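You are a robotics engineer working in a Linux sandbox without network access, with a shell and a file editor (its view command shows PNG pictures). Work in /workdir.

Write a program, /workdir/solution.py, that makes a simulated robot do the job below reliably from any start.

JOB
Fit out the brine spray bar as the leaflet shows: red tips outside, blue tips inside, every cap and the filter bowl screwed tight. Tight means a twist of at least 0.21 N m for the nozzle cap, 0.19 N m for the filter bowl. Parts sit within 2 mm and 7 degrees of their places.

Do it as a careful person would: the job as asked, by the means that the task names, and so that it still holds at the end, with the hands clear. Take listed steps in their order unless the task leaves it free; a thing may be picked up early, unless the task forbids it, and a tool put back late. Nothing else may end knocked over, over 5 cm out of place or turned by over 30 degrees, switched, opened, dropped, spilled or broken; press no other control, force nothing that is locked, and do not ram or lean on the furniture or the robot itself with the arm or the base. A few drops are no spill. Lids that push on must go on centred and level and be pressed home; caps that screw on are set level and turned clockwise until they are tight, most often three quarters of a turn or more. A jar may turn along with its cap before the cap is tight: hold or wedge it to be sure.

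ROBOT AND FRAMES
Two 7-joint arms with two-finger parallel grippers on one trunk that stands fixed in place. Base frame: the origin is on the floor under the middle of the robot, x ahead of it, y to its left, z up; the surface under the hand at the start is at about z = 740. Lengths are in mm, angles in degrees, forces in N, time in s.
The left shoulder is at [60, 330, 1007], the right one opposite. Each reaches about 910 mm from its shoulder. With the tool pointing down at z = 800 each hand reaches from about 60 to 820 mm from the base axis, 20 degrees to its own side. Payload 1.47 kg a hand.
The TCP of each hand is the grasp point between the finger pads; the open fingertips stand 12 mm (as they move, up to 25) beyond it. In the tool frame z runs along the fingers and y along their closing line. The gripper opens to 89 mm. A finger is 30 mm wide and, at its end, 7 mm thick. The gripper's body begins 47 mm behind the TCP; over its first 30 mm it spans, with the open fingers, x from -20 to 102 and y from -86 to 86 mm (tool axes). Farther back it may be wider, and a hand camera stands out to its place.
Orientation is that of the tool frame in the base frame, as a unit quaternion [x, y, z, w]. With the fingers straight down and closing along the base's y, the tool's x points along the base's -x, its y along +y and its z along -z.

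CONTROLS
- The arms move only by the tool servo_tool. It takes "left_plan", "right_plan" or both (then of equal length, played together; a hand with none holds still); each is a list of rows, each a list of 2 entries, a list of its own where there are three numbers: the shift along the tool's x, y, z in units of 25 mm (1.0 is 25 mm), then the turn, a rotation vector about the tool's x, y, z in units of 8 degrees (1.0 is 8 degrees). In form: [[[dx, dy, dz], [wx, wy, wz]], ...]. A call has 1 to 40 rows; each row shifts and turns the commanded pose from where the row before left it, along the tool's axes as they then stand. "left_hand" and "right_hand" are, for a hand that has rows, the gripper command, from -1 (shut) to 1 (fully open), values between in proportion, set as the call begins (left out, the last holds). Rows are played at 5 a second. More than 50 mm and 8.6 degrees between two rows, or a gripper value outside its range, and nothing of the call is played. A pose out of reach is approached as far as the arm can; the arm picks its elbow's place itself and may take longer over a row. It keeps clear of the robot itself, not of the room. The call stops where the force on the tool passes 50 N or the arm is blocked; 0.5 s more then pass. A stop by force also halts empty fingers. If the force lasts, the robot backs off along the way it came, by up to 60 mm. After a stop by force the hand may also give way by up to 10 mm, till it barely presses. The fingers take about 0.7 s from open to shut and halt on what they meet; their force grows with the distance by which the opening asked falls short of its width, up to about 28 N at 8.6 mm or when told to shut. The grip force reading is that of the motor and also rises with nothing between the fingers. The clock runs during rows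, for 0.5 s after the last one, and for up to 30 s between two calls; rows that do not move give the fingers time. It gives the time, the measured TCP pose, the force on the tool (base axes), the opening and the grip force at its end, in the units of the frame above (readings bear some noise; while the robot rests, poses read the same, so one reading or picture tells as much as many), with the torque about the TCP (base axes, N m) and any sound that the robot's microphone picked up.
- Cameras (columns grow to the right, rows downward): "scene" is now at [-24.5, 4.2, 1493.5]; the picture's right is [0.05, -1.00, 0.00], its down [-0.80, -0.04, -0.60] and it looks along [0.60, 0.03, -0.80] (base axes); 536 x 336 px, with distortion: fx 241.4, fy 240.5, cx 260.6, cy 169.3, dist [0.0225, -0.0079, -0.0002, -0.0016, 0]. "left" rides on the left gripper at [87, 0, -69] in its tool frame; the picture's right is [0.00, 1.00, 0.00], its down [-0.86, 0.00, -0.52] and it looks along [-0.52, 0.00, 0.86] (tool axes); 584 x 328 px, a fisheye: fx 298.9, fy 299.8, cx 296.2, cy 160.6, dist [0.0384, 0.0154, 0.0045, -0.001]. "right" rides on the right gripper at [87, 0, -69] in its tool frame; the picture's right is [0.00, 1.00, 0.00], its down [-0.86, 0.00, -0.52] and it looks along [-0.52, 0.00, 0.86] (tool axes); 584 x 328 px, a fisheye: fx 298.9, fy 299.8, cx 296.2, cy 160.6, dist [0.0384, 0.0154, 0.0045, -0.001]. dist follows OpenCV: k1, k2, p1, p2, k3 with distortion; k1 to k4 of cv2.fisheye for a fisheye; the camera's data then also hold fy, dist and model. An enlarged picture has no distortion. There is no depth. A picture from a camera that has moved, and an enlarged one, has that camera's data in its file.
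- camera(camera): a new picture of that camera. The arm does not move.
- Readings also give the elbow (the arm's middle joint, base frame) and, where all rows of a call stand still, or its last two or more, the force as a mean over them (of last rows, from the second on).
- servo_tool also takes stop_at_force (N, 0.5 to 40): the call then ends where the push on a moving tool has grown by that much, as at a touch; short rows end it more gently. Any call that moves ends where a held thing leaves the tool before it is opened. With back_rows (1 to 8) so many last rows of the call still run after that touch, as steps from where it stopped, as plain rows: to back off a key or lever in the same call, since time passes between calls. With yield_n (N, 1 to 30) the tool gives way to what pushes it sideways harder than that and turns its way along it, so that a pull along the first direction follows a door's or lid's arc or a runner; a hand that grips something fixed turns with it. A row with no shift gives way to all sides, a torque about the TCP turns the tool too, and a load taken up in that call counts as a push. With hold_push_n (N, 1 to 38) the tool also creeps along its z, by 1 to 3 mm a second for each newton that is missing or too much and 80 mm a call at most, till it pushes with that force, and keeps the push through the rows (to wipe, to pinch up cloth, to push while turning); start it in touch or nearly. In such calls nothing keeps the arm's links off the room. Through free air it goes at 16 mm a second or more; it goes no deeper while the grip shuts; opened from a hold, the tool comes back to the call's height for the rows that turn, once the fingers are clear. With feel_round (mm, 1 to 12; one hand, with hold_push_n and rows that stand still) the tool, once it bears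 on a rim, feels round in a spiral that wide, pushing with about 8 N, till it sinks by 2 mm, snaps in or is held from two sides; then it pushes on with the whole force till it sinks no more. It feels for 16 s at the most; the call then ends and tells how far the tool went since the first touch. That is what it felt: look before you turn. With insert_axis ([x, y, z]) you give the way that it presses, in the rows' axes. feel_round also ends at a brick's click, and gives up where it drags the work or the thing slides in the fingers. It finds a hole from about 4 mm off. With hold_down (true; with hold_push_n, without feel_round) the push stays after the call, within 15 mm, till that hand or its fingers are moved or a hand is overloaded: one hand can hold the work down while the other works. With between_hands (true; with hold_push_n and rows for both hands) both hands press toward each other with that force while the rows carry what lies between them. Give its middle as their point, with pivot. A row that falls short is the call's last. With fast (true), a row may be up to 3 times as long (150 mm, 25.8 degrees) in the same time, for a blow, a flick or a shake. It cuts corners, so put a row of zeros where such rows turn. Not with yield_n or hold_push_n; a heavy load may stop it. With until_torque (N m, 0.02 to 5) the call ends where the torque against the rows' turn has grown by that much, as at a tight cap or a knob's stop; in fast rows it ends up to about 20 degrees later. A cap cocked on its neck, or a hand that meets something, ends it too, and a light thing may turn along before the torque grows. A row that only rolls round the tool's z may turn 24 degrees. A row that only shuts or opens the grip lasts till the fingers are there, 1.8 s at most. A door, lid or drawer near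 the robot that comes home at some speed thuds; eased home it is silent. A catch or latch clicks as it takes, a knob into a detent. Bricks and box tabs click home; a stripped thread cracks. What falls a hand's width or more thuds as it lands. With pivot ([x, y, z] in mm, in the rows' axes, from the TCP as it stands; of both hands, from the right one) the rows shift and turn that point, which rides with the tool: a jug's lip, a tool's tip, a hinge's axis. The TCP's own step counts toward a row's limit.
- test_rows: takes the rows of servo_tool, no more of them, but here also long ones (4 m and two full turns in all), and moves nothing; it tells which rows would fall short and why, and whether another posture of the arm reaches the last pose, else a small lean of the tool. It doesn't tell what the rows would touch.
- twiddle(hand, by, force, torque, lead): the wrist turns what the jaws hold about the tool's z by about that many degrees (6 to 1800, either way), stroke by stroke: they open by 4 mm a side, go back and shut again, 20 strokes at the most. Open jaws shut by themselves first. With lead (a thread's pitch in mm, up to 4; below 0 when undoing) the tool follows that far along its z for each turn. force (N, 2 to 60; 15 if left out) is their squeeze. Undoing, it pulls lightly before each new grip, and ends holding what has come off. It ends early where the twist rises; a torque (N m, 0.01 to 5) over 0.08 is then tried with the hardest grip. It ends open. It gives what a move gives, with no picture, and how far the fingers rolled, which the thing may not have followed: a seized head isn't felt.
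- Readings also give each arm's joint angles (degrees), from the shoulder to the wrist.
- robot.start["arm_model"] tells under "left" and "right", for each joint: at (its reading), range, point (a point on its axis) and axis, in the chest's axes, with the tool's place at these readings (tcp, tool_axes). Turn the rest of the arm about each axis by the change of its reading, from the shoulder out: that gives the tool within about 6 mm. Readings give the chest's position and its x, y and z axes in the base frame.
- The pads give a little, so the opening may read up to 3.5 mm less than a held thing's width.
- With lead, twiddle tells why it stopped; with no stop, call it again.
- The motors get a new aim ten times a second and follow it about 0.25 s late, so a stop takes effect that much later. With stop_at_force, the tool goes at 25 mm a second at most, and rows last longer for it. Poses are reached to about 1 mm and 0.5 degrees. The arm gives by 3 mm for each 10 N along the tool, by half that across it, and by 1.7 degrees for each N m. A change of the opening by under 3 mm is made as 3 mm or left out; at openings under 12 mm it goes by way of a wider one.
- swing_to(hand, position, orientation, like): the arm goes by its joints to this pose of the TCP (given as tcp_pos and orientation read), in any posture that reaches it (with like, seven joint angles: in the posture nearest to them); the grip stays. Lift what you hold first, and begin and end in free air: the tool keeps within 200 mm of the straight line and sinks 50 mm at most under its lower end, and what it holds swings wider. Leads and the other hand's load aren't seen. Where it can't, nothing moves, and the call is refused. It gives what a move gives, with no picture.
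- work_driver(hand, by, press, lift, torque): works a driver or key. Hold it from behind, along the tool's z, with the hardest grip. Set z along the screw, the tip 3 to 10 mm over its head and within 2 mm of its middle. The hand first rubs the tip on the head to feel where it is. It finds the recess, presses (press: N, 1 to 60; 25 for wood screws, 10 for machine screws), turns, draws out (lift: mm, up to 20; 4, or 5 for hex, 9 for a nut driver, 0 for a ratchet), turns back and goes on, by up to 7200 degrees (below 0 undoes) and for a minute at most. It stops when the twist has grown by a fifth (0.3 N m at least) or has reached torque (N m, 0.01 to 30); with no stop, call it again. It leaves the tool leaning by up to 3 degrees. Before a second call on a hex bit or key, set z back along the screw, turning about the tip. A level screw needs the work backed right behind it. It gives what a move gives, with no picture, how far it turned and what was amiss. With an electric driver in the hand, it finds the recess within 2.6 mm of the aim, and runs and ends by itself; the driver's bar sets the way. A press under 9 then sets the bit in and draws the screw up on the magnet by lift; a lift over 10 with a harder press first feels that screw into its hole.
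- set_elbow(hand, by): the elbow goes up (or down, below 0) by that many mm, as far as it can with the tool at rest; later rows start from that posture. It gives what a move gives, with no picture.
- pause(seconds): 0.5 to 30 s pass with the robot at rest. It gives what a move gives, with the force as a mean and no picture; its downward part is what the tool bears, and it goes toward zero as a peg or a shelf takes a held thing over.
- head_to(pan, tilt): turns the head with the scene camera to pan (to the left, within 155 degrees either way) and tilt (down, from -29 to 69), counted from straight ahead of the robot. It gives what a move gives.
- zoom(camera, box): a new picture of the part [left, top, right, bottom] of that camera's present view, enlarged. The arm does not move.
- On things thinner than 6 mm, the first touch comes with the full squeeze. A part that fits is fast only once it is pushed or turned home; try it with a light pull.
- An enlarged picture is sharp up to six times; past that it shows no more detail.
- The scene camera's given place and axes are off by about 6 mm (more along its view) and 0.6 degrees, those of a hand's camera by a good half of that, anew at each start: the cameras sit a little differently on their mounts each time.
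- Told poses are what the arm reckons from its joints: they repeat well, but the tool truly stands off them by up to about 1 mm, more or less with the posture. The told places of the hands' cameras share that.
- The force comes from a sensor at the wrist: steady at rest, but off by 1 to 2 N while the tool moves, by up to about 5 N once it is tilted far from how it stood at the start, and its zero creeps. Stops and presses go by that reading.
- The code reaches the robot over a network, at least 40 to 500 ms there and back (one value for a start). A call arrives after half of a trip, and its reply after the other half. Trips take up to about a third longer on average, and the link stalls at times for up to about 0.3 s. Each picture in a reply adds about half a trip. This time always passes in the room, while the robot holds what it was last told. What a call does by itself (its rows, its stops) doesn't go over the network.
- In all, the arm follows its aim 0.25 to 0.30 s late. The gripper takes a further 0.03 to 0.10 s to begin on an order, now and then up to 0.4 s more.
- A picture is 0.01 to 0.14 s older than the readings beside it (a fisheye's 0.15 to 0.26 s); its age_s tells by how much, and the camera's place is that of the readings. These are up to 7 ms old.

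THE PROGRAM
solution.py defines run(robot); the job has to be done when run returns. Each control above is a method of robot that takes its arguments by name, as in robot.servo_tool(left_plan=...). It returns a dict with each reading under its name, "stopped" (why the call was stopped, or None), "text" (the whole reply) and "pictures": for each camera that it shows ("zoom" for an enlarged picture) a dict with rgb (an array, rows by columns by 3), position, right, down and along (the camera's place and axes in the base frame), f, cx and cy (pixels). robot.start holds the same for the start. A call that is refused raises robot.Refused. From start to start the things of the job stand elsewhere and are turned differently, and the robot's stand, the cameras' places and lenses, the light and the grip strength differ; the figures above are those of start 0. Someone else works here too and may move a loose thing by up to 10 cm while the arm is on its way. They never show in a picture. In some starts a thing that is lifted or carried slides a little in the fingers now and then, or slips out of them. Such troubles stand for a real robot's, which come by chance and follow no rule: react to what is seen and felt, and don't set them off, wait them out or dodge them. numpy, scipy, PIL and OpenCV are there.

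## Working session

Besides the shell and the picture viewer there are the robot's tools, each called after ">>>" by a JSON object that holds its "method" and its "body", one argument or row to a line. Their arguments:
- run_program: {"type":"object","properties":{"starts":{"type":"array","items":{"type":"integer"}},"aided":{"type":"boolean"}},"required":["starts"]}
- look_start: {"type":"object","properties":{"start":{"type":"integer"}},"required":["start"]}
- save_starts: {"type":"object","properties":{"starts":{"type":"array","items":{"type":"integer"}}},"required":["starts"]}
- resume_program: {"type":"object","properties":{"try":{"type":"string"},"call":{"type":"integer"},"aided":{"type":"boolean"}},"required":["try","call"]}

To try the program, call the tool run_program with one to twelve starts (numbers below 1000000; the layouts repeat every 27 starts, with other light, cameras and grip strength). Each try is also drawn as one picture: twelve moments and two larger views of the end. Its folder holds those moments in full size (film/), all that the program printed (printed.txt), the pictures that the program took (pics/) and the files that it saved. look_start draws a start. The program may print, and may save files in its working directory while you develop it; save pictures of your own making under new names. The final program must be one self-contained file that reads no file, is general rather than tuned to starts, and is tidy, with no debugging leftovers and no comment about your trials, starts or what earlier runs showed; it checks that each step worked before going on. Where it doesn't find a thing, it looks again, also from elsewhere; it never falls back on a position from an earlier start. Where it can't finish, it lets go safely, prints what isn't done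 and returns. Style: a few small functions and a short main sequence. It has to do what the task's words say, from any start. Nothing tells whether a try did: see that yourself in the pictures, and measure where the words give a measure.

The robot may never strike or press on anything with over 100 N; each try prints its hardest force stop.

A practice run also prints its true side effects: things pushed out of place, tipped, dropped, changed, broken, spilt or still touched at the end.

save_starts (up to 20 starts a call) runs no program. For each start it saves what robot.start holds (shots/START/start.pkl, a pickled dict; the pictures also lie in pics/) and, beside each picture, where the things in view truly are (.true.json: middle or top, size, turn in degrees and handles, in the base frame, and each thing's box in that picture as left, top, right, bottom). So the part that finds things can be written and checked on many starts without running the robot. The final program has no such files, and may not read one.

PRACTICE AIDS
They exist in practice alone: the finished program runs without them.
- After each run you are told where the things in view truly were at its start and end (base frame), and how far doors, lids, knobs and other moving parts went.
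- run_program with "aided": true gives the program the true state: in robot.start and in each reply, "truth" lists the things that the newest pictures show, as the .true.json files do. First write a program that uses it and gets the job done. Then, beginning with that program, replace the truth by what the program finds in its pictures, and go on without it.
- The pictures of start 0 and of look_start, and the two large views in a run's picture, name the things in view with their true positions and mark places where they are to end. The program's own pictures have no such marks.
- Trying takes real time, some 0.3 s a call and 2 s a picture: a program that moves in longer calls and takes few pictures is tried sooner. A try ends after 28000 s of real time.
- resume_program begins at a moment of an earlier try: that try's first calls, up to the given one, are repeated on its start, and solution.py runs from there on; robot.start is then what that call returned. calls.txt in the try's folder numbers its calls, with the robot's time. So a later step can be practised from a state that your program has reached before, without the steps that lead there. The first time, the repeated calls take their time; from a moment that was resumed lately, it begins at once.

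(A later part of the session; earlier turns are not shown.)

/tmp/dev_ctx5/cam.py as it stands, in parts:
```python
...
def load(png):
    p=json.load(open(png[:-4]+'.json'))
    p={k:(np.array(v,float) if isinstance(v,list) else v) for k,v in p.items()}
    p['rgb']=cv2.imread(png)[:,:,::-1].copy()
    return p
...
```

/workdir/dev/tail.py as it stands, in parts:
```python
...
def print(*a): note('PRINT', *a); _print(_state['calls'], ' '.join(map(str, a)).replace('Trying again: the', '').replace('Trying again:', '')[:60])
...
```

```bash
cd /workdir; cat dev/s5_job.py dev/tail.py dev/x6.py
```

```text
# ---------------------------------------------------------------- finding things

def survey(bench, middle, yaw, number):
    """Wide views from four stations along a line; each number gives other viewpoints."""
    views = []
    for along in (-340, -115, 115, 340):
        point = middle + heading(yaw) * along * (1, 0.8, 1.2)[number % 3]
        hand = min(bench.hands, key=lambda hand: apart(hand.shoulder, point))
        azimuth = hand.azimuth(point)
        station = raised(hand.shoulder + heading(azimuth) * np.clip(apart(hand.shoulder, point), 300, 630), HIGH)
        bench.travel(hand, np.append(station, [azimuth + 180 + hand.sign * (90, 0, 140, -90)[number % 4], 0, 0]))
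        hand.grip(0)
        views.append(hand.look())
    return views


def find_bar(bench):
    views = []
    for number, (distance, aside) in enumerate(((560, 0), (560, 25), (560, -25), (400, 0), (700, 0))):
        middle = raised(distance * heading(bench.ahead + aside), TABLE)
        views += survey(bench, middle, bench.ahead + aside - 90, number + 2)
        bench.bar = place_fixture(views, BAR, BAR_MARKS, middle, 600, np.arange(0, 360, 3))
        if bench.bar:
            return
    raise Trouble('the spray bar was not found')


def take_stock(bench, look=True):
    """Finds the leaflet, the block and the loose parts."""
    middle = bench.bar.world([150, 0, 0])
    if look:
        bench.views = bench.views[-4:] + survey(bench, middle, bench.bar.yaw, bench.surveys)
        bench.surveys += 1
    views, across = bench.views[-4:], bearing(middle) - 90 + np.arange(-60, 61, 3)
    bench.leaflet = place_fixture(views, LEAFLET, LEAFLET_MARKS, middle, 450, across) or bench.leaflet
    bench.block = place_fixture(views, BLOCK, BLOCK_MARKS, middle, 450, np.arange(0, 180, 3)) or bench.block
    for view in views:
        bench.notice(view)


def search(bench, kind, place):
    """Goes over the table closely, outward from a place on the bar, until a part of a kind shows."""
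    points = bench.bar.world(list(product(range(-200, 551, 150), (55, -70, -200), [0])))
    for point in sorted(points, key=lambda point: apart(point, bench.bar.world([place or 0, -70, 0]))):
        if any(part.kind is kind for part in bench.loose):
            return
        hand = min(bench.hands, key=lambda hand: apart(hand.shoulder, point))
        yaw = min(hand.yaws(point, bench.bar.yaw), key=lambda yaw: abs(wrapped(yaw - bench.bar.yaw - 180 * bench.surveys)))
        bench.travel(hand, np.append(point + 150 * UP, [yaw, 0, 0]))
        bench.notice(hand.look(point, 115))


def sight_landmarks(bench, hand, marks):
    """Views landmarks from all sides and two heights."""
    sightings, count = [], max(3, 7 // len(marks))
    hand.grip(45)
    for number, mark in enumerate(marks):
        top, yaws = mark.at(mark.kind.length), hand.azimuth(mark.middle) + np.linspace(55, 305, count)
        for yaw in sorted(yaws, key=lambda yaw: abs(yaw - hand.aim[3])):
            aside, height = ((0, 36), (40, 80), (0, 36), (0, 36), (-40, 80))[len(sightings) % 5]
            pose = np.append(top + UP * height + heading(yaw + 90) * aside, [yaw, 0, 0])
            if hand.strain(pose) + crowding(bench.columns(), pose, (45,)) < 8:
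                bench.travel(hand, pose)
                hand.feel(pose)
                view = hand.look(top, 32)
                found = find_landmark(view, mark)
                if found.score > 0.6:
                    sightings.append((view, number, found, mark.middle[2]))
    return sightings


def calibrate(bench, hand):
    """Finds how a hand's camera sits, and where the nozzles in its reach are. Failing those, it looks at a part."""
    def in_reach(point):
        return apart(point, hand.shoulder) < 710

    places = [x for x in NOZZLES if in_reach(bench.bar.world([x, 0, 0]))]
    parts = sorted((p for p in bench.loose if p.tilt < 1 and p.kind.rights and in_reach(p.middle)),
                   key=lambda part: apart(part.middle, hand.shoulder))
    marks = [Part(BORE, bench.bar.world([x, 0, RIM]), UP) for x in places] or parts[:1]
    hand.mount[:], hand.seats = 0, {}
    if marks:
        found = adjust(hand.mount, sight_landmarks(bench, hand, marks))
        hand.seats = {x: raised(found[number], TABLE) for number, x in enumerate(places) if number in found}


def get_ready(bench):
    """Finds everything on the table, and measures the cameras and the bar."""
    find_bar(bench)
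    for _ in range(3):
        take_stock(bench)
        if bench.leaflet and bench.block:
            break
    for hand in bench.hands[::-1]:
        calibrate(bench, hand)
    seats = [seat for hand in bench.hands for seat in hand.seats.items()]
    if len(dict(seats)) < 3:
        raise Trouble('the nozzles were not found')
    direction, origin = np.polyfit(*zip(*seats), 1)
    bench.bar, bench.loose = Fixture(BAR, origin, bearing(direction)), []
    take_stock(bench, look=False)
    return True


def look_at(bench, hand, pose, part):
    """Looks at a part again from over a pose."""
    bench.travel(hand, np.append(pose[:4], [0, np.clip(pose[5], -15, 25)]))
    bench.notice(hand.look(part.middle, 115))
    near = [other for other in bench.loose if other.kind is part.kind and apart(other.middle, part.middle) < 15 + part.kind.radius]
    if not near:
        raise Trouble(f'the {part.kind.name} is no longer where it was')
    return min(near, key=lambda other: apart(other.middle, part.middle))


# ---------------------------------------------------------------- handling parts

def lift(hand):
    """Draws the held part straight up. What is caught is let go."""
    if hand.feel(shifted(hand.aim, 30 * UP), force=15):
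        name = hand.held.kind.name
        let_go(hand, hand.width + 10)
        raise Trouble(f'the {name} is caught')


def let_go(hand, width):
    hand.held = None
    hand.grip(width)
    hand.move(shifted(hand.aim, 25 * UP), step=10)


def take(bench, grasp):
    """Picks up a part, checking just before the fingers shut that it is between them."""
    hand, kind = grasp.hand, grasp.part.kind
    hand.grip(grasp.widths[0])
    bench.travel(hand, grasp.pose)
    bench.loose.remove(grasp.part)
    along_fingers = spun(grasp.pose[4] * heading(grasp.pose[3])) @ UP
    if any(hand.feel(shifted(grasp.pose, height * along_fingers)) for height in (40, 4)):
        raise Trouble(f'the fingers met something on the way to the {kind.name}')
    view = hand.look(grasp.part.middle, 15 + kind.length * 0.6)
    part = refine(view, grasp.part, (2, 2, 0.1), (0.2, 0.2, 5), spans=(4, 2, 1, 0.5))
    if part.score < 0.6 and likeness(view, part, view.evidence(kind.colour)) < 0.2:
        if not grasp.blind:
            raise Trouble(f'the {kind.name} is not between the fingers')
        part = grasp.part
    by_size = refine(view, part, (1, 1, 1), (0.1, 0.1, 0.1), spans=(0.8, 0.5))
    if by_size.score > 0.85 and part.tilt < 1 and kind is not BOWL:
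        hand.mount[:3] += (part.middle - by_size.middle) @ view.frame()[1]
    hand.settle(shifted(grasp.pose, part.middle - grasp.part.middle))
    hand.grip(0)
    if not grasp.widths[1] - 3.5 < hand.width < grasp.widths[0] - 2:
        let_go(hand, grasp.widths[0])
        raise Trouble(f'the fingers did not shut on the {kind.name}')
    hand.hold(part)
    if abs(hand.held.axis[1]) < 0.5:
        hand.held.middle[1], hand.held.axis = 0, unit(hand.held.axis * [1, 0, 1])
    columns, hull = bench.columns(), hand.carried(hand.pose).hull()
    escapes = [distance * direction for distance in (0, 3, 6, 10) for direction in heading(np.arange(0, 360, 30))]
    escape = max(escapes, key=lambda shift: min(clearance(columns, hull + shift), 2))
    hand.feel(shifted(hand.aim, escape + 2 * UP), 2)
    lift(hand)


def examine_load(hand):
    """Measures how the part sits in the fingers. It may have slid along them or swung between them."""
    def merit(fit):
        change = np.linalg.norm(fit.middle - part.middle) / 25 + 0.1 * (fit.axis @ part.axis < 0.999)
        return fit.score + 2 * likeness(view, fit, view.evidence(fit.kind.colour)) - change

    axes, part = tool_axes(hand.pose), hand.carried(hand.pose)
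    view = hand.look(part.middle, 15 + part.kind.length * 0.6)
    found = refine(view, part, (1, 1, 0.05), (1, 0.1, 0.1), axes)
    if found.score < 0.75 or np.linalg.norm(found.middle - part.middle) > 1.2:
        guesses = [replace(part, middle=part.middle - slid * UP) for slid in (0, 4, 8, 12)]
        found = max((refine(view, guess, (1.5, 0.5, 3), (1, sway, 1), axes, (span, 2, 1, 0.5, 0.5))
                     for guess in guesses for sway, span in ((0.5, 3), (20, 6))), key=merit)
    if found.score > 0.55:
        hand.hold(found)


def hover(bench, hand, widths, goal):
    """Carries the held part to over a goal. Gives the pose that has it there."""
    for last in (False, True):
        cost, pose = setting(hand, hand.held, widths, goal, bench.columns())
        if cost == np.inf:
            raise Trouble(f'there is no room to set the {hand.held.kind.name} down')
        bench.travel(hand, pose)
        if last:
            return pose
        examine_load(hand)


def set_down(bench, hand, widths, goal):
    """Puts the held part on the table."""
    pose = hover(bench, hand, widths, goal)
    bench.notice(hand.look(goal.spot, 115))
    if gaps(bench.columns(), goal.spot[None]).min() < 22:
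        raise Trouble(f'something is in the way of the {hand.held.kind.name}')
    if not hand.feel(shifted(pose, 6 * UP)):
        hand.feel(shifted(pose, -4 * UP), 1.5)
    part = hand.carried(hand.pose)
    let_go(hand, widths[0])
    bench.loose.append(part)
    look_at(bench, hand, pose, part)


def put_away(bench, hand):
    """Lowers whatever a hand still holds onto a free spot, as upright as it can."""
    width, lean, columns = round(hand.width) + 12, np.clip(righting(hand.held), -30, 30), bench.columns()
    poses = [np.array([*spot + 35 * UP, yaw, 0, lean])
             for spot, _ in bench.free_spots()[:60] for yaw in hand.yaws(spot, 0)[::6]]
    pose = min(poses, key=lambda pose: hand.strain(pose) + crowding(columns, pose, (width,)))
    bench.travel(hand, pose)
    hand.feel(shifted(pose, -12 * UP), 2.5)
    let_go(hand, width)


def insert(bench, hand, widths, goal):
    """Puts the held part into its place on the bar, feeling round for it if it catches."""
    kind = hand.held.kind
    for _ in range(3):
        pose = hover(bench, hand, widths, goal)
        over, deep_enough = shifted(pose, UP * (kind.mouth + 3 - kind.seat)), pose[2] + (kind.mouth - kind.seat) / 2
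        if not (hand.feel(shifted(over, 4 * UP)) or hand.settle(over)):
            if hand.feel(shifted(pose, -2 * UP), 1.5, 6) and (kind is not BOWL or hand.pose[2] > pose[2] + 1.2):
                hand.move(hold_push_n=8, feel_round=3, insert_axis=list(-tool_axes(hand.pose)[2]))
            if hand.pose[2] < deep_enough:
                return let_go(hand, widths[0])
        lift(hand)
    raise Trouble(f'the {kind.name} does not go into its place')


def inspect(bench, hand, kind, place, height):
    """Checks that a part sits in its place with its foot at a height, from a second side if need be."""
    def seen(part):
        alike = likeness(view, part, view.evidence(kind.colour))
        return alike > 0.25 and alike + part.score > 1

    expected, lowest = standing(kind, bench.seat(hand, place) + UP * height), 0 if kind.pitch else TABLE + kind.mouth - 1
    for last in (False, True):
        view = hand.look(expected.middle, 20 + kind.length * 0.6)
        found = refine(view, expected, (0.4, 0.4, 3), (4, 4, 4), lowest=lowest)
        if seen(found) and found.tilt < 5.5 and abs(found.middle[2] - expected.middle[2]) < 1.5 + kind.pitch:
            return
        if not last:
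            yaw = min(hand.azimuth(expected.middle) + np.array([120, 240]), key=lambda yaw: -abs(yaw - hand.aim[3]))
            bench.travel(hand, np.append(expected.at(kind.length + 35), [yaw, 0, 0]))
    found = refine(view, expected, (2, 2, 4), (12, 12, 12), spans=(8, 4, 2, 1, 0.5, 0.5), lowest=lowest)
    if seen(found) and not any(apart(part.middle, found.middle) < 10 for part in bench.fitted if part.kind is kind):
        bench.loose.append(found)
    raise Trouble(f'the {kind.name} does not sit in its place')


def screw(bench, kind, place):
    """Turns a cap or the bowl clockwise, stroke by stroke, until it is tight."""
    def grasp(hand, wrist, turned):
        part = standing(kind, bench.seat(hand, place) + UP * max(kind.seat - kind.pitch * turned / 360, kind.home))
        return grasp_at(hand, part, hand.azimuth(part.middle) + wrist, (0, 0), kind.screw_hold, 0, 5)

    def stroke(start, end, turned, turn, limit):
        """Turns the wrist with the fingers shut, until the twist reaches a limit at most. Gives the twist."""
        hand.go(grasp(hand, start, turned).pose)
        zero = hand.twist
        hand.grip(0)
        stopped = hand.move(grasp(hand, end, turned + start - end).pose, turn=turn, rest=0, until_torque=limit)
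        twist = limit if stopped else hand.twist - zero
        hand.grip(first.widths[0])
        return twist

    hand = min(bench.hands, key=lambda hand: hand.strain(grasp(hand, 180, 0).pose) + 2 * hand.parked + 9 * (not hand.seats))
    first = grasp(hand, 310, 0)
    hand.grip(first.widths[0])
    bench.travel(hand, first.pose)
    if hand.feel(first.pose):
        raise Trouble(f'the fingers met something on the way to the {kind.name}')
    for turned in range(0, 2600, 260):
        if stroke(310, 50, turned, 7.5, 0.17) >= 0.17 and all(stroke(200, 160, turned + 130, 3, 0.33) > 0.225 for _ in range(2)):
            hand.move(shifted(hand.aim, 32 * UP), step=10)
            inspect(bench, hand, kind, place, kind.home)
            return True
    raise Trouble(f'the {kind.name} does not get tight')


# ---------------------------------------------------------------- the job

# The bowl is stood up on the table (no place) before the screen is fitted, which would be in the way of that.
STEPS = ([(STRAINER, x) for x in NOZZLES] + [(RED_TIP, x) for x in NOZZLES[::3]] + [(BLUE_TIP, x) for x in NOZZLES[1:3]]
         + [(CAP, x) for x in NOZZLES] + [(BOWL, None), (SCREEN, HEAD), (BOWL, HEAD)])


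def choose_move(bench, parts, place):
    """The grasp and goal for the first of some parts that can be taken, or else for a neighbour that is in the way."""
    neighbours = [other for other in bench.loose if any(0 < apart(other.middle, part.middle) < 70 for part in parts)]
    for part, target in [(part, place) for part in parts] + [(other, None) for other in neighbours]:
        move = choose_grasp(bench, part, target)
        if move:
            return move
    raise Trouble(f'no way was found to take the {parts[0].kind.name}')


def advance(bench, kind, place):
    """Takes a part of a kind one move nearer to its place. Tells whether it is there."""
    search(bench, kind, place)
    parts = sorted((part for part in bench.loose if part.kind is kind),
                   key=lambda part: (not part.aloft, part.score < 0.6, part.middle @ heading(bench.bar.yaw)))
    if not parts:
        raise Trouble(f'no {kind.name} was found')
    if place is None and parts[0].tilt < 1:
        return True
    grasp, goal = choose_move(bench, parts, place)
    if not grasp.part.aloft:
        grasp.hand.grip(grasp.widths[0] + 20)
        part = look_at(bench, grasp.hand, grasp.pose, grasp.part)
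        grasp, goal = choose_move(bench, [part], place if part.kind is kind else None)
    take(bench, grasp)
    if goal.place is None:
        return set_down(bench, grasp.hand, grasp.widths, goal)
    try:
        insert(bench, grasp.hand, grasp.widths, goal)
    except Trouble:
        if grasp.hand.held:
            raise
        print(f'The {kind.name} left the fingers early; looking whether it fell into its place.')
    inspect(bench, grasp.hand, kind, place, kind.home if kind is STRAINER else kind.seat)
    return True


def persist(bench, step, *arguments):
    """Repeats a step until it tells that it is done. After a mishap the hands are emptied and the table is viewed anew."""
    mishap = None
    for _ in range(12):
        try:
            if mishap:
                for hand in bench.hands:
                    if hand.held:
                        put_away(bench, hand)
                if bench.bar:
                    take_stock(bench)
            mishap = None
            if step(bench, *arguments):
                return
        except (Trouble, bench.robot.Refused) as trouble:
            print(f'Trying again: {trouble}.')
            mishap = trouble
    raise Trouble(mishap or 'the part does not come to rest as it is put down')


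def fit(bench, kind, place):
    persist(bench, advance, kind, place)
    if place is not None:
        bench.fitted.append(standing(kind, bench.bar.world([place, 0, kind.home])))
        if kind.pitch:
            persist(bench, screw, kind, place)


def clear_hands(bench):
    for hand in bench.hands:
        try:
            if hand.held:
                put_away(bench, hand)
            bench.park(hand)
        except (Trouble, bench.robot.Refused) as trouble:
            print(f'The {hand.side} hand is not clear: {trouble}.')


def run(robot):
    bench, done = Bench(robot), 0
    try:
        persist(bench, get_ready)
        for done, (kind, place) in enumerate(STEPS):
            fit(bench, kind, place)
    except (Trouble, robot.Refused) as trouble:
        print(f'Stopped: {trouble}. Not done:', ', '.join(kind.name for kind, place in STEPS[done:] if place is not None))
    clear_hands(bench)

# ======== development tracing
import functools, pickle, time, traceback, sys
np.set_printoptions(suppress=True, linewidth=250, precision=1)
_out = None; _depth = [0]; _state = dict(calls=0, time=0, pic=None)
def _fmt(x):
    if isinstance(x, Part): return f'<{x.kind.name} {x.middle.round(2).tolist()} t{x.tilt:.1f} b{bearing(x.axis):.0f} s{x.score:.2f}>'
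    if isinstance(x, Kind): return x.name
    if isinstance(x, Hand): return x.side
    if isinstance(x, Grasp): return f'G[{x.hand.side} {x.pose} rel{x.pose[3]-x.hand.azimuth(x.pose):.0f} {x.widths} held{x.held.middle}]'
    if isinstance(x, Goal): return f'Goal[{x.spot[:2]} {x.place} {x.tilt}]'
    if isinstance(x, Fixture): return f'F[{x.origin[:2]} {x.yaw:.1f}]'
    if isinstance(x, View): return f'V{getattr(x, "n", "")}'
    if isinstance(x, Bench): return ''
    if isinstance(x, (list, tuple)): return '(' + ', '.join(_fmt(y) for y in x) + ')' if len(x) < 16 else f'[{len(x)}]'
    if isinstance(x, np.ndarray): return str(x) if x.size < 13 else 'arr'
    if isinstance(x, (float, np.floating)): return f'{x:.2f}'
    return str(x)
def note(*a):
    _out.write(f'{_state["calls"]:4d} {_state["time"]:6.0f} ' + '  ' * _depth[0] + ' '.join(str(x) for x in a) + '\n'); _out.flush()
def _trace(name, args=True, head=False, after=None, owner=None, only=None):
    f = getattr(owner, name) if owner else globals()[name]
    @functools.wraps(f)
    def g(*a, **k):
        if only and sys._getframe(1).f_code.co_name not in only: return f(*a, **k)
        s = name + ' ' + (' '.join(_fmt(x) for x in (a if args is True else [a[i] for i in args or ()])))
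        if head: note('>', s); _depth[0] += 1
        t = time.process_time()
        try: r = f(*a, **k)
        except Exception as e:
            _depth[0] -= head; note('!', name, repr(e)); raise
        _depth[0] -= head
        if not head or r is not None or after: note('<' + name if head else s, '->', _fmt(r), after(a) if after else '', f'({time.process_time()-t:.1f}s)' if time.process_time() - t > 1 and not head else '')
        return r
    setattr(owner, name, g) if owner else globals().__setitem__(name, g)
class _Robot:
    def __init__(s, r): s.r, s.start, s.Refused = r, r.start, r.Refused
    def __getattr__(s, n):
        def call(**k):
            _state['calls'] += 1
            r = getattr(s.r, n)(**k); _state['time'] = r.get('time_s', _state['time']); _state['last'] = r
            if n == 'test_rows' and 'fall short' in r['text']: note('test_rows:', r['text'][:200].replace('\n', ' '))
            snd = [l for l in r['text'].split('\n') if 'sound' in l.lower() or 'microphone' in l.lower()]
            if 'feel_round' in k: note('  ROUND', ' '.join(l for l in r['text'].split('\n') if not l.startswith(('left', 'right', 'time', 'chest', 'head')))[:300], r.get('left_tcp_pos' if 'left_plan' in k else 'right_tcp_pos'))
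            elif r.get('stopped') or snd: note('  stopped:', (r.get('stopped') or '')[8:75], snd or '')
            return r
        return call
_vi = View.__init__
def _view_init(s, *a, **k):
    _vi(s, *a, **k); s.n = _state['calls']; _views[s.n] = (s.mount.copy(), np.array(s.hidden), s.told[0])
View.__init__ = _view_init; _views = {}
def _hs(a):
    h = a[0]; r = _state['last']
    return f'at {h.pose} w{h.width} F{r.get(h.side+"_force")} Tz{h.twist} q{r.get(h.side+"_joint angles")[4:]} e{r.get(h.side+"_elbow")[2]:.0f}'
for n in 'fit get_ready take insert set_down screw calibrate take_stock find_bar look_at put_away'.split():
    if n in globals(): _trace(n, head=True, after=(lambda a: f'{a[1].mount.round(2).tolist()} {a[1].seats}') if n == 'calibrate' else (lambda a: '\n      '.join([''] + [_fmt(p) for p in a[0].loose])) if n == 'take_stock' else None)
_trace('choose_grasp', (1, 2), after=lambda a: dump(0) or ''); _trace('inspect', (1, 2, 3, 4)); _trace('place_fixture', ()); _trace('find_landmark', (0,)); _trace('detect', (0,))
_trace('refine', (0, 1), only=('take', 'examine_load', 'inspect')); _trace('likeness', (), only=('take',)); _trace('examine_load', (), after=lambda a: _fmt(a[0].held) + str(a[0].held.axis.round(3).tolist()))
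_trace('feel', (1,), owner=Hand, after=_hs, only=('insert', 'set_down', 'screw')); _trace('grip', (1,), owner=Hand, after=lambda a: f'w{a[0].width} gf{_state["last"][a[0].side+"_grip_force"]}', only=('take',))
_trace('settle', (1,), owner=Hand, after=_hs); _trace('move', (), owner=Hand, after=_hs, only=('stroke',))
_go = Hand.go
def _go2(s, *p):
    a = s.aim
    try: _go(s, *p)
    except Trouble: note('GO from', a, 'to', p[-1], _hs([s]), _state['last']['text'][:300].replace('\n', ' ')); raise
Hand.go = _go2
_re = Hand.raise_elbow
def _re2(s):
    n = _state['calls']; b = _hs([s]).split(' q')[1]; _re(s)
    if _state['calls'] > n: note('elbow', b, '->', _hs([s]))
Hand.raise_elbow = _re2
_run, _bi = run, Bench.__init__
def _bench_init(s, r): _bi(s, r); _state['bench'] = s
Bench.__init__ = _bench_init
_print = print
def print(*a): note('PRINT', *a); _print(_state['calls'], ' '.join(map(str, a)).replace('Trying again: the', '').replace('Trying again:', '')[:60])
def dump(name):
    b = _state['bench']; d = dict(b.__dict__, robot=None, hands=[dict(h.__dict__, robot=None) for h in b.hands], views=[v.n for v in b.views])
    def plain(x):
        if isinstance(x, Part): return ('Part', x.kind.name, x.middle, x.axis)
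        if isinstance(x, Fixture): return ('Fixture', x.boxes, x.origin, x.yaw)
        if isinstance(x, list): return [plain(y) for y in x]
        if isinstance(x, dict): return {k: plain(v) for k, v in x.items()}
        return x
    _dumps[_state['calls']] = plain(d); pickle.dump((_dumps, _views), open('state.pkl', 'wb'))
_dumps = {}
_fit = fit
def fit(*a): dump(0); return _fit(*a)
def run(robot):
    global _out
    _out = open('log.txt', 'w')
    try: (globals().get('experiment') or _run)(_Robot(robot))
    except Exception: note(traceback.format_exc()); _print(traceback.format_exc()[-130:])
    if "bench" in _state: dump(0)
# drop test: opens the fingers part of the way to the goal
_hover, _rng, _dropped = hover, None, set()
LEANS, DROP_STEPS = (0, 0, 25, 45), (1, 3, 4, 7, 9, 11, 12, 13)
def hover(bench, hand, widths, goal):
    global _rng
    _rng = _rng or np.random.default_rng(int(abs(bench.bar.origin[1]) * 1000))
    step = len(bench.fitted)
    if step in DROP_STEPS and (step, hand.held.kind.name) not in _dropped:
        _dropped.add((step, hand.held.kind.name))
        cost, pose = setting(hand, hand.held, widths, goal, bench.columns())
        if pose is not None:
            way = bench.way(hand, hand.aim, pose); route = hand.route(way, 10, 3); mid = route[int(len(route) * _rng.uniform(0, 0.999))].copy()
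            hand.go(way[0]); hand.go(*way[1:-1][:0], mid)
            if mid[2] > 850:
                mid[5] += _rng.choice(LEANS) * (hand.held.kind is not BOWL)
                if hand.strain(mid) < np.inf and mid[5] < 64: hand.go(mid)
            note('DROP', _fmt(hand.carried(hand.pose)), 'bar', ((hand.carried(hand.pose).middle - bench.bar.origin) @ spun(bench.bar.yaw * UP))[:2])
            name, hand.held = hand.held.kind.name, None; hand.grip(hand.width + 12)
            bench.robot.pause(seconds=1)
            raise Trouble(f'drop {name}')
    return _hover(bench, hand, widths, goal)
```

```bash
cd /workdir; cat dev/lib.py dev/t8.py dev/t9.py dev/t10.py dev/lg; ls runs | tail -30
```

```text
import sys,pickle,glob,json,time
sys.path.insert(0,'/workdir'); sys.path.insert(0,'/workdir/dev')
from montage import montage
for _f in sorted(glob.glob('/workdir/dev/s[0-9]_*.py')): exec(compile(open(_f).read(),_f,'exec'))
np.set_printoptions(suppress=True,linewidth=200,precision=2)
def bgr(v,g=.7): return (255*(v.rgb[:,:,::-1]/255)**g).astype(np.uint8).copy()
def draw_part(im,v,p,col=(255,0,255)):
    pts,n=outline(v,p)
    for u in v.project(pts): cv2.circle(im,tuple(np.rint(u*16).astype(int)),14,col,-1,cv2.LINE_AA,4)
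def draw_fix(im,v,f,col=(0,0,255)):
    for c in f.world(corners(f.boxes)):
        u=(np.clip(v.project(c),-3000,3000)*16).astype(np.int32); cv2.polylines(im,[cv2.convexHull(u)],True,col,1,cv2.LINE_AA,4)
def load_pic(png):
    p=json.load(open(png[:-4]+'.json')); p['rgb']=cv2.imread(png)[:,:,::-1].copy(); return p
def zooms(run):
    log=pickle.load(open(run+'/log.pkl','rb'))
    return [dict(r['pictures']['zoom'],tag=r.get('tag'),rd=r.get('readings'),truth=r.get('truth')) for n,k,r in log if n=='zoom']
_x3=np.load('/workdir/dev/x3.npy')[6:].reshape(8,6)
_g=[(2.92,-.04,-.65),(4.07,.2,-1.63),(1.47,-.24,-.27),(1.49,-.05,-.79),(1.46,.35,-.97),(2.11,.91,-.74),(3.77,.1,-1.5),(2.88,.17,-.67)]
MOUNT={}
for _i,_k in enumerate([(s,h) for s in(0,7,11,5) for h in('left','right')]):
    MOUNT[_k]=_x3[_i].copy(); MOUNT[_k][:3]+=np.array(_g[_i])@np.array([[0,-.856,-.517],[1,0,0],[0,-.517,.856]])
NAMES={'tip strainer':STRAINER,'red spray tip':RED_TIP,'blue spray tip':BLUE_TIP,'nozzle cap':CAP,'filter screen':SCREEN,'filter bowl':BOWL}
KN={k.name:k for k in KINDS}
def unplain(x):
    if isinstance(x,tuple) and x and isinstance(x[0],str) and x[0]=='Part': return Part(KN[x[1]],x[2],x[3])
    if isinstance(x,tuple) and x and isinstance(x[0],str) and x[0]=='Fixture': return Fixture(BAR if len(x[1])>15 else BLOCK if len(x[1])==1 else LEAFLET,*x[2:])
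    if isinstance(x,list): return [unplain(y) for y in x]
    if isinstance(x,dict): return {k:unplain(v) for k,v in x.items()}
    return x
class Run:
    def __init__(s,name):
        s.dir=sorted(glob.glob(f'/workdir/runs/{name}'))[-1]; s.start=int(s.dir.split('start')[1]); d,s.vs=pickle.load(open(s.dir+'/state.pkl','rb')); s.dumps={k:unplain(v) for k,v in d.items()}; s.last=s.dumps[max(s.dumps)]
    def state(s,n): return s.dumps[max([k for k in s.dumps if k<=n] or [min(s.dumps)])]
    def view(s,n,final=True):
        p=load_pic(sorted(glob.glob(f'{s.dir}/pics/*_zoom.png'),key=lambda f:int(f.split('/')[-1].split('_')[0]))[sorted(s.vs).index(n)]); m,hid,*pos=s.vs[n]
        if pos: p['position']=pos[0]
        if final and not m.any():
            calls=open(s.dir+'/log.txt').read(); side=0 if np.linalg.norm(np.array(p['position'][:2])-[60,330])<np.linalg.norm(np.array(p['position'][:2])-[60,-330]) else 1
            m=s.last['hands'][side]['mount']
        v=View(p,m,hid); v.n=n; return v
    def solids(s,n):
        b=s.state(n); return [box for t in (b['bar'],b['block'],b['leaflet']) if t for box in t.world(corners(t.boxes))]+[p.hull() for p in b['fitted']]
import sys; sys.path.insert(0,'dev')
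from lib import *
from truths import things
class FV:
    def evidence(s,c): return np.ones((4,4),np.float32)
    def project(s,p): return np.ones(p.shape[:-1]+(2,))
class FR:
    Refused=KeyError
    def __init__(s,n): s.start=pickle.load(open(f'/workdir/shots/{n}/start.pkl','rb'))
    def test_rows(s,**k): return {'text':''}
def bench_of(n):
    b=Bench(FR(n)); T=things(n)+[dict(name='strainer block',centre=[0,0,0],yaw=0)]; blk=[t for t in T if t['name']=='strainer block'][0]; yaw=blk['yaw']; c=raised(blk['centre'],TABLE)
    if heading(yaw+90)@c<0: yaw+=180
    b.block=Fixture(BLOCK,c,yaw); b.bar=Fixture(BAR,c+110*heading(yaw+90),yaw); b.leaflet=Fixture(LEAFLET,b.bar.world([140,135+60*(n in (13,16)),0]),yaw); b.views=[FV()]
    for t in T:
        if t['name'] in NAMES:
            k=NAMES[t['name']]; tl=np.radians(t['tilt']); b.loose.append(Part(k,np.array(t['centre']),heading(t['yaw']+BOWL_TURN)*np.sin(tl)+UP*np.cos(tl)))
    for h in b.hands:
        h.mount[:]=.01; h.seats={x:b.bar.world([x,0,0]) for x in NOZZLES if apart(b.bar.world([x,0,0]),h.shoulder)<710}; h.parked=True
    b.park=lambda h: setattr(h,'parked',True)
    return b
BOWL_TURN=0
if __name__=='__main__':
  for n in map(int,sys.argv[1:]):
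    b=bench_of(n)
    if not b.block.origin[0]: print(n,'no block'); continue
    out=[]; t0=time.time()
    for kind,place in STEPS:
        ps=[p for p in b.loose if p.kind is kind]
        if not ps: continue
        part=min(ps,key=lambda p:p.middle@heading(b.bar.yaw)); s=kind.name[:2]
        for _ in range(4):
            if place is None and part.tilt<1: break
            try: g,goal=choose_grasp(b,part,place)
            except TypeError:
                s+='!NO'+str(((part.middle-b.bar.origin)@spun(b.bar.yaw*UP))[:2].round()); break
            if g.pose[4:].any() or abs(g.held.middle[0])>1: s+=f'(r{g.pose[4]:.0f}l{g.pose[5]:.0f},x{g.held.middle[0]:.0f})'
            if goal.place is not None: break
            pose=setting(g.hand,g.held,g.widths,goal,b.columns(without=part))[1]; b.loose.remove(part); part=g.held.moved(tool_axes(pose),pose[:3])
            if part.tilt<45: part=standing(kind,raised(part.at(0),TABLE))
            else: part=Part(kind,raised(part.middle,TABLE+kind.lying[0]),heading(bearing(part.axis))*np.cos(np.radians(kind.lying[1]))+UP*np.sin(np.radians(kind.lying[1])))
            b.loose.append(part); s+='>' if part.tilt<1 else '_'
        out.append(s)
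        if place is not None: b.loose.remove(part); b.fitted.append(standing(kind,b.bar.world([place,0,kind.home])))
    print(n,' '.join(out),f'{time.time()-t0:.0f}s',flush=True)
import sys; sys.path.insert(0,'dev')
from t8 import *
def why(b,part,top=4):
  cols=b.columns(without=part); things_=[c for t in b.fixtures()+b.fitted+b.loose if t is not part for c in [t]*len(list(t.columns()))]
  for h in b.hands:
    res=[]
    for cost,yaw,style in grasp_options(h,part,b.bar.yaw):
        g=grasp_at(h,part,yaw,*style); pts=np.vstack([hand_points(w) for w in g.widths])@tool_axes(g.pose).T+g.pose[:3]; st=h.strain(shifted(g.pose,110*UP))
        if st==np.inf or pts[:,2].min()<TABLE+.9: continue
        G=gaps(cols,pts); i,j=np.unravel_index(G.argmin(),G.shape)
        res.append((round(float(G.min()),1),round(yaw),style,int(j),getattr(getattr(things_[j],'kind',0),'name',''),((pts[i]-b.bar.origin)@spun(b.bar.yaw*UP)).round().tolist(),round(float(st),1)))
    for r in sorted(res,key=lambda r:-r[0])[:top]: print(h.side,r)
if __name__=='__main__':
    b=bench_of(0); why(b,[p for p in b.loose if abs(p.middle[0]-580)<1][0],2)
    for n in (5,15):
        b=bench_of(n); p=[p for p in b.loose if p.kind is BOWL][0]; print(n,p.axis@spun(b.bar.yaw*UP)); why(b,p,3)
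# Monte Carlo of dropped parts
import sys; sys.path.insert(0,'dev')
from t8 import *
def collides(b,p):
    H=p.hull(); loc=lambda f:(H-f.origin)@spun(f.yaw*UP)
    for f in b.fixtures():
        L=loc(f)
        for x0,x1,y0,y1,z0,z1 in f.boxes:
            if x1-x0==y1-y0: 
                if ((np.hypot(L[:,0]-(x0+x1)/2,L[:,1]-(y0+y1)/2)<(x1-x0)/2)&(L[:,2]>z0-1)).any(): return True
            elif ((L[:,0]>x0)&(L[:,0]<x1)&(L[:,1]>y0)&(L[:,1]<y1)&(L[:,2]>z0-1)&(L[:,2]<z1)).any(): return True
    return bool(b.loose) and gaps(columns_of(b.loose),np.vstack([H,p.middle])).min()<.5
def settle_(part):
    k=part.kind
    if part.tilt<45: return standing(k,raised(part.at(0),TABLE))
    h,s=k.lying; return Part(k,raised(part.middle,TABLE+h),heading(bearing(part.axis))*np.cos(np.radians(s))+UP*np.sin(np.radians(s)))
def case(seed):
    rng=np.random.default_rng(seed)
    while True:
        n=int(rng.integers(20)); b=bench_of(n)
        if not b.block.origin[0]: continue
        step=int(rng.choice([0,1,2,3,4,5,6,7,8,9,10,11,13,14])); part=None
        for kind,place in STEPS[:step+1]:
            ps=[p for p in b.loose if p.kind is kind]
            if place is None: continue
            part=min(ps,key=lambda p:p.middle@heading(b.bar.yaw)) if ps else None
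            if part: b.loose.remove(part)
            if (kind,place)!=STEPS[step]: b.fitted.append(standing(kind,b.bar.world([place,0,kind.home])))
        if not part: continue
        for _ in range(50):
            f=np.clip(rng.uniform(-.3,1.1),0,1); xy=part.middle+f*(b.bar.world([place,0,0])-part.middle)+rng.normal(0,15+20*f,3)
            R=rest_poses(kind,xy); r=rng.random(); p=R[1] if r<.3 else R[0] if r<.4 else R[rng.integers(2,len(R))]
            if not collides(b,p): b.loose.append(p); return n,b,p,kind,place
def solve(b,part,kind,place):
    s=''
    for _ in range(6):
        try: g,goal=choose_move(b,[part],place)
        except Trouble: return s+' NO'
        s+=f' {"" if g.part is part else "N"}{g.hand.side[0]}(r{g.pose[4]:.0f}l{g.pose[5]:.0f},x{g.held.middle[0]:.0f},k{abs(g.held.axis[1]):.1f})'
        if goal.place is not None: return s
        pose=setting(g.hand,g.held,g.widths,goal,b.columns(without=g.part))[1]; b.loose.remove(g.part); new=g.held.moved(tool_axes(pose),pose[:3]); s+=f'>{new.tilt:.0f}'
        new=settle_(new); b.loose.append(new)
        if g.part is part: part=new
    return s+' LOOP NO'
if __name__=='__main__':
    for seed in (range(int(sys.argv[1]),int(sys.argv[2])) if len(sys.argv)==3 else map(int,sys.argv[2:])):
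        n,b,p,kind,place=case(seed); t=time.time(); loc=((p.middle-b.bar.origin)@spun(b.bar.yaw*UP))[:2].round()
        print(seed,n,kind.name,f't{p.tilt:.0f} b{(bearing(p.axis)-b.bar.yaw)%360:.0f}',loc,solve(b,p,kind,place),f'{time.time()-t:.0f}s',flush=True)
#!/bin/bash
# lg run from to [exclude regex]
awk -v a=$2 -v b=$3 '$1>=a && $1<=b && $1 ~ /^[0-9]+$/' runs/$1/log.txt | grep -Ev "${4:-zzzz}" | sed 's/  */ /g; s/\[ /[/g' | cut -c1-${W:-190}
021_start0
021_start1
021_start2
021_start3
021_start4
021_start5
021_start6
021_start7
022_start4
023_start10
023_start11
023_start4
023_start6
023_start8
023_start9
024_start6
025_start12
025_start13
025_start14
025_start16
025_start19
025_start4
025_start6
025_start9
026_start10
026_start11
026_start15
026_start17
026_start18
026_start8
```

```bash
cd /workdir; grep -n "DROP\|PRINT\|GO from" runs/026_start15/log.txt | cut -c1-200 | head -50; python3 - <<'E'
import pickle
s=pickle.load(open('shots/0/start.pkl','rb'))
print(s['arm_model']['left'])
print(s['arm_model']['right'])
E
```

```text
108: 160    317     DROP <strainer [550.7, -23.97, 859.15] t25.0 b42 s0.99> bar [143.7 -49.6]
110: 162    321   PRINT The strainer left the fingers early; looking whether it fell into its place.
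115: 165    327   PRINT Trying again: the strainer does not sit in its place.
147: 190    386   PRINT Trying again: the fingers met something on the way to the strainer.
180: 218    456   PRINT Trying again: the fingers met something on the way to the strainer.
256: 314    632   PRINT Trying again: the fingers did not shut on the strainer.
286: 341    698   PRINT Trying again: the fingers met something on the way to the strainer.
316: 369    762   PRINT Trying again: the fingers met something on the way to the strainer.
347: 397    830   PRINT Trying again: the fingers met something on the way to the strainer.
383: 434    915   PRINT Trying again: the fingers did not shut on the strainer.
416: 471    995     DROP <strainer [561.66, -145.61, 861.78] t85.1 b-121 s0.82> bar [265.3 -38.4]
418: 473    999   PRINT Trying again: drop strainer.
451: 511   1074     GO from [ 526.9 -127.2  883.3  197.6   -0.    60. ] to [ 606.8 -196.2  895.9  250.    -0.   -25. ] at [ 588.1 -178.   892.7  236.9    0.3   -4. ] w14.8 F[-2.2, -0.1, 0.3] Tz0.0 q[-
453: 511   1074   PRINT Trying again: the right hand did not get to where it was sent.
455: 513   1080     GO from [ 587.5 -178.1  901.9  237.1    0.2   -4. ] to [ 479.4 -400.1  820.9   70.     0.   -25. ] at [ 544.5 -301.9  860.1  153.9   -0.3  -14. ] w14.8 F[-2.0, -0.2, 0.3] Tz-0.04 q
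457: 513   1080   PRINT Trying again: the right hand did not get to where it was sent.
459: 514   1081     GO from [ 543.7 -302.7  859.3  153.6   -0.   -14.2] to [ 543.7 -302.7  899.7  153.6   -0.   -14.2] at [ 542.7 -301.9  869.5  154.    -0.2  -14.1] w14.8 F[-1.9, -0.2, 0.4] Tz-0.05 q
461: 514   1081   PRINT Trying again: the right hand did not get to where it was sent.
463: 515   1082     GO from [ 543.5 -302.7  870.3  153.8   -0.   -14.2] to [ 543.5 -302.7  899.7  153.8   -0.   -14.2] at [ 541.4 -303.1  878.3  154.    -0.6  -13.4] w14.8 F[-1.9, -0.1, 0.4] Tz-0.05 q
465: 515   1082   PRINT Trying again: the right hand did not get to where it was sent.
467: 516   1083     GO from [ 542.2 -302.7  879.1  153.8   -0.3  -13.7] to [ 542.2 -302.7  899.9  153.8   -0.3  -13.7] at [ 539.6 -303.2  888.6  154.    -0.8  -13.2] w14.8 F[-2.0, -0.2, 0.7] Tz-0.06 q
469: 516   1083   PRINT Trying again: the right hand did not get to where it was sent.
471: 518   1086     GO from [ 539.1 -302.7  898.8  153.8   -0.6  -13.4] to [ 479.4 -400.1  820.9   70.     0.   -25. ] at [ 538.3 -303.5  898.   154.    -0.8  -13.2] w14.8 F[-1.9, -0.2, 0.3] Tz-0.05 q
473: 518   1086   PRINT Trying again: the right hand did not get to where it was sent.
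475: 518   1086 PRINT Stopped: the right hand did not get to where it was sent. Not done: strainer, red tip, red tip, blue tip, blue tip, cap, cap, cap, cap, filter screen, filter bowl
477: 522   1092   GO from [ 537.5 -304.3  900.   154.    -0.7  -13.3] to [ 479.4 -400.1  820.9   70.     0.   -25. ] at [ 536.1 -306.2  899.2  153.1   -1.   -13. ] w14.8 F[-2.0, -0.2, 0.5] Tz-0.07 q[-
479: 522   1092 PRINT The right hand is not clear: the right hand did not get to where it was sent.
{'at': [38.9, -15.83, -14.68, 125.48, -4.2, 69.96, -153.83], 'range': [[-175.0, 175.0], [-116.0, 118.0], [-175.0, 175.0], [-3.0, 181.0], [-175.0, 175.0], [-95.0, 178.0], [-175.0, 175.0]], 'point': [[60.0, 330.0, 0.0], [60.0, 330.0, 0.0], [-2.2, 380.2, 281.9], [44.2, 359.9, 295.7], [359.1, 211.2, 250.7], [359.1, 211.2, 250.7], [427.2, 177.7, 153.6]], 'axis': [[0.0, 0.0, -1.0], [0.628, 0.7783, 0.0], [0.2123, -0.1713, -0.9621], [0.4177, 0.9059, -0.0691], [-0.8426, 0.4147, 0.3435], [0.4415, 0.8973, -0.0003], [0.0008, -0.0001, 1.0]], 'slides': [False, False, False, False, False, False, False], 'tcp': [427.1, 177.7, 3.8], 'tool_axes': [[-1.0, 0.0005, 0.0008], [0.0005, 1.0, 0.0001], [-0.0008, 0.0001, -1.0]]}
{'at': [73.95, -15.63, -61.4, 116.39, -14.49, 71.86, -161.99], 'range': [[-175.0, 175.0], [-116.0, 118.0], [-175.0, 175.0], [-3.0, 181.0], [-175.0, 175.0], [-95.0, 178.0], [-175.0, 175.0]], 'point': [[60.0, -330.0, 0.0], [60.0, -330.0, 0.0], [38.2, -405.9, 282.2], [89.2, -395.3, 288.9], [426.8, -305.6, 253.2], [426.8, -305.6, 253.2], [498.9, -282.1, 156.1]], 'axis': [[0.0, 0.0, 1.0], [-0.961, 0.2765, 0.0], [-0.0745, -0.2589, 0.963], [-0.2263, 0.9449, 0.2366], [0.9031, 0.2945, -0.3125], [-0.3104, 0.9506, -0.0012], [-0.0008, -0.0015, -1.0]], 'slides': [False, False, False, False, False, False, False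], 'tcp': [498.8, -282.3, 6.3], 'tool_axes': [[-1.0, -0.0013, 0.0008], [-0.0013, 1.0, -0.0015], [-0.0008, -0.0015, -1.0]]}
```

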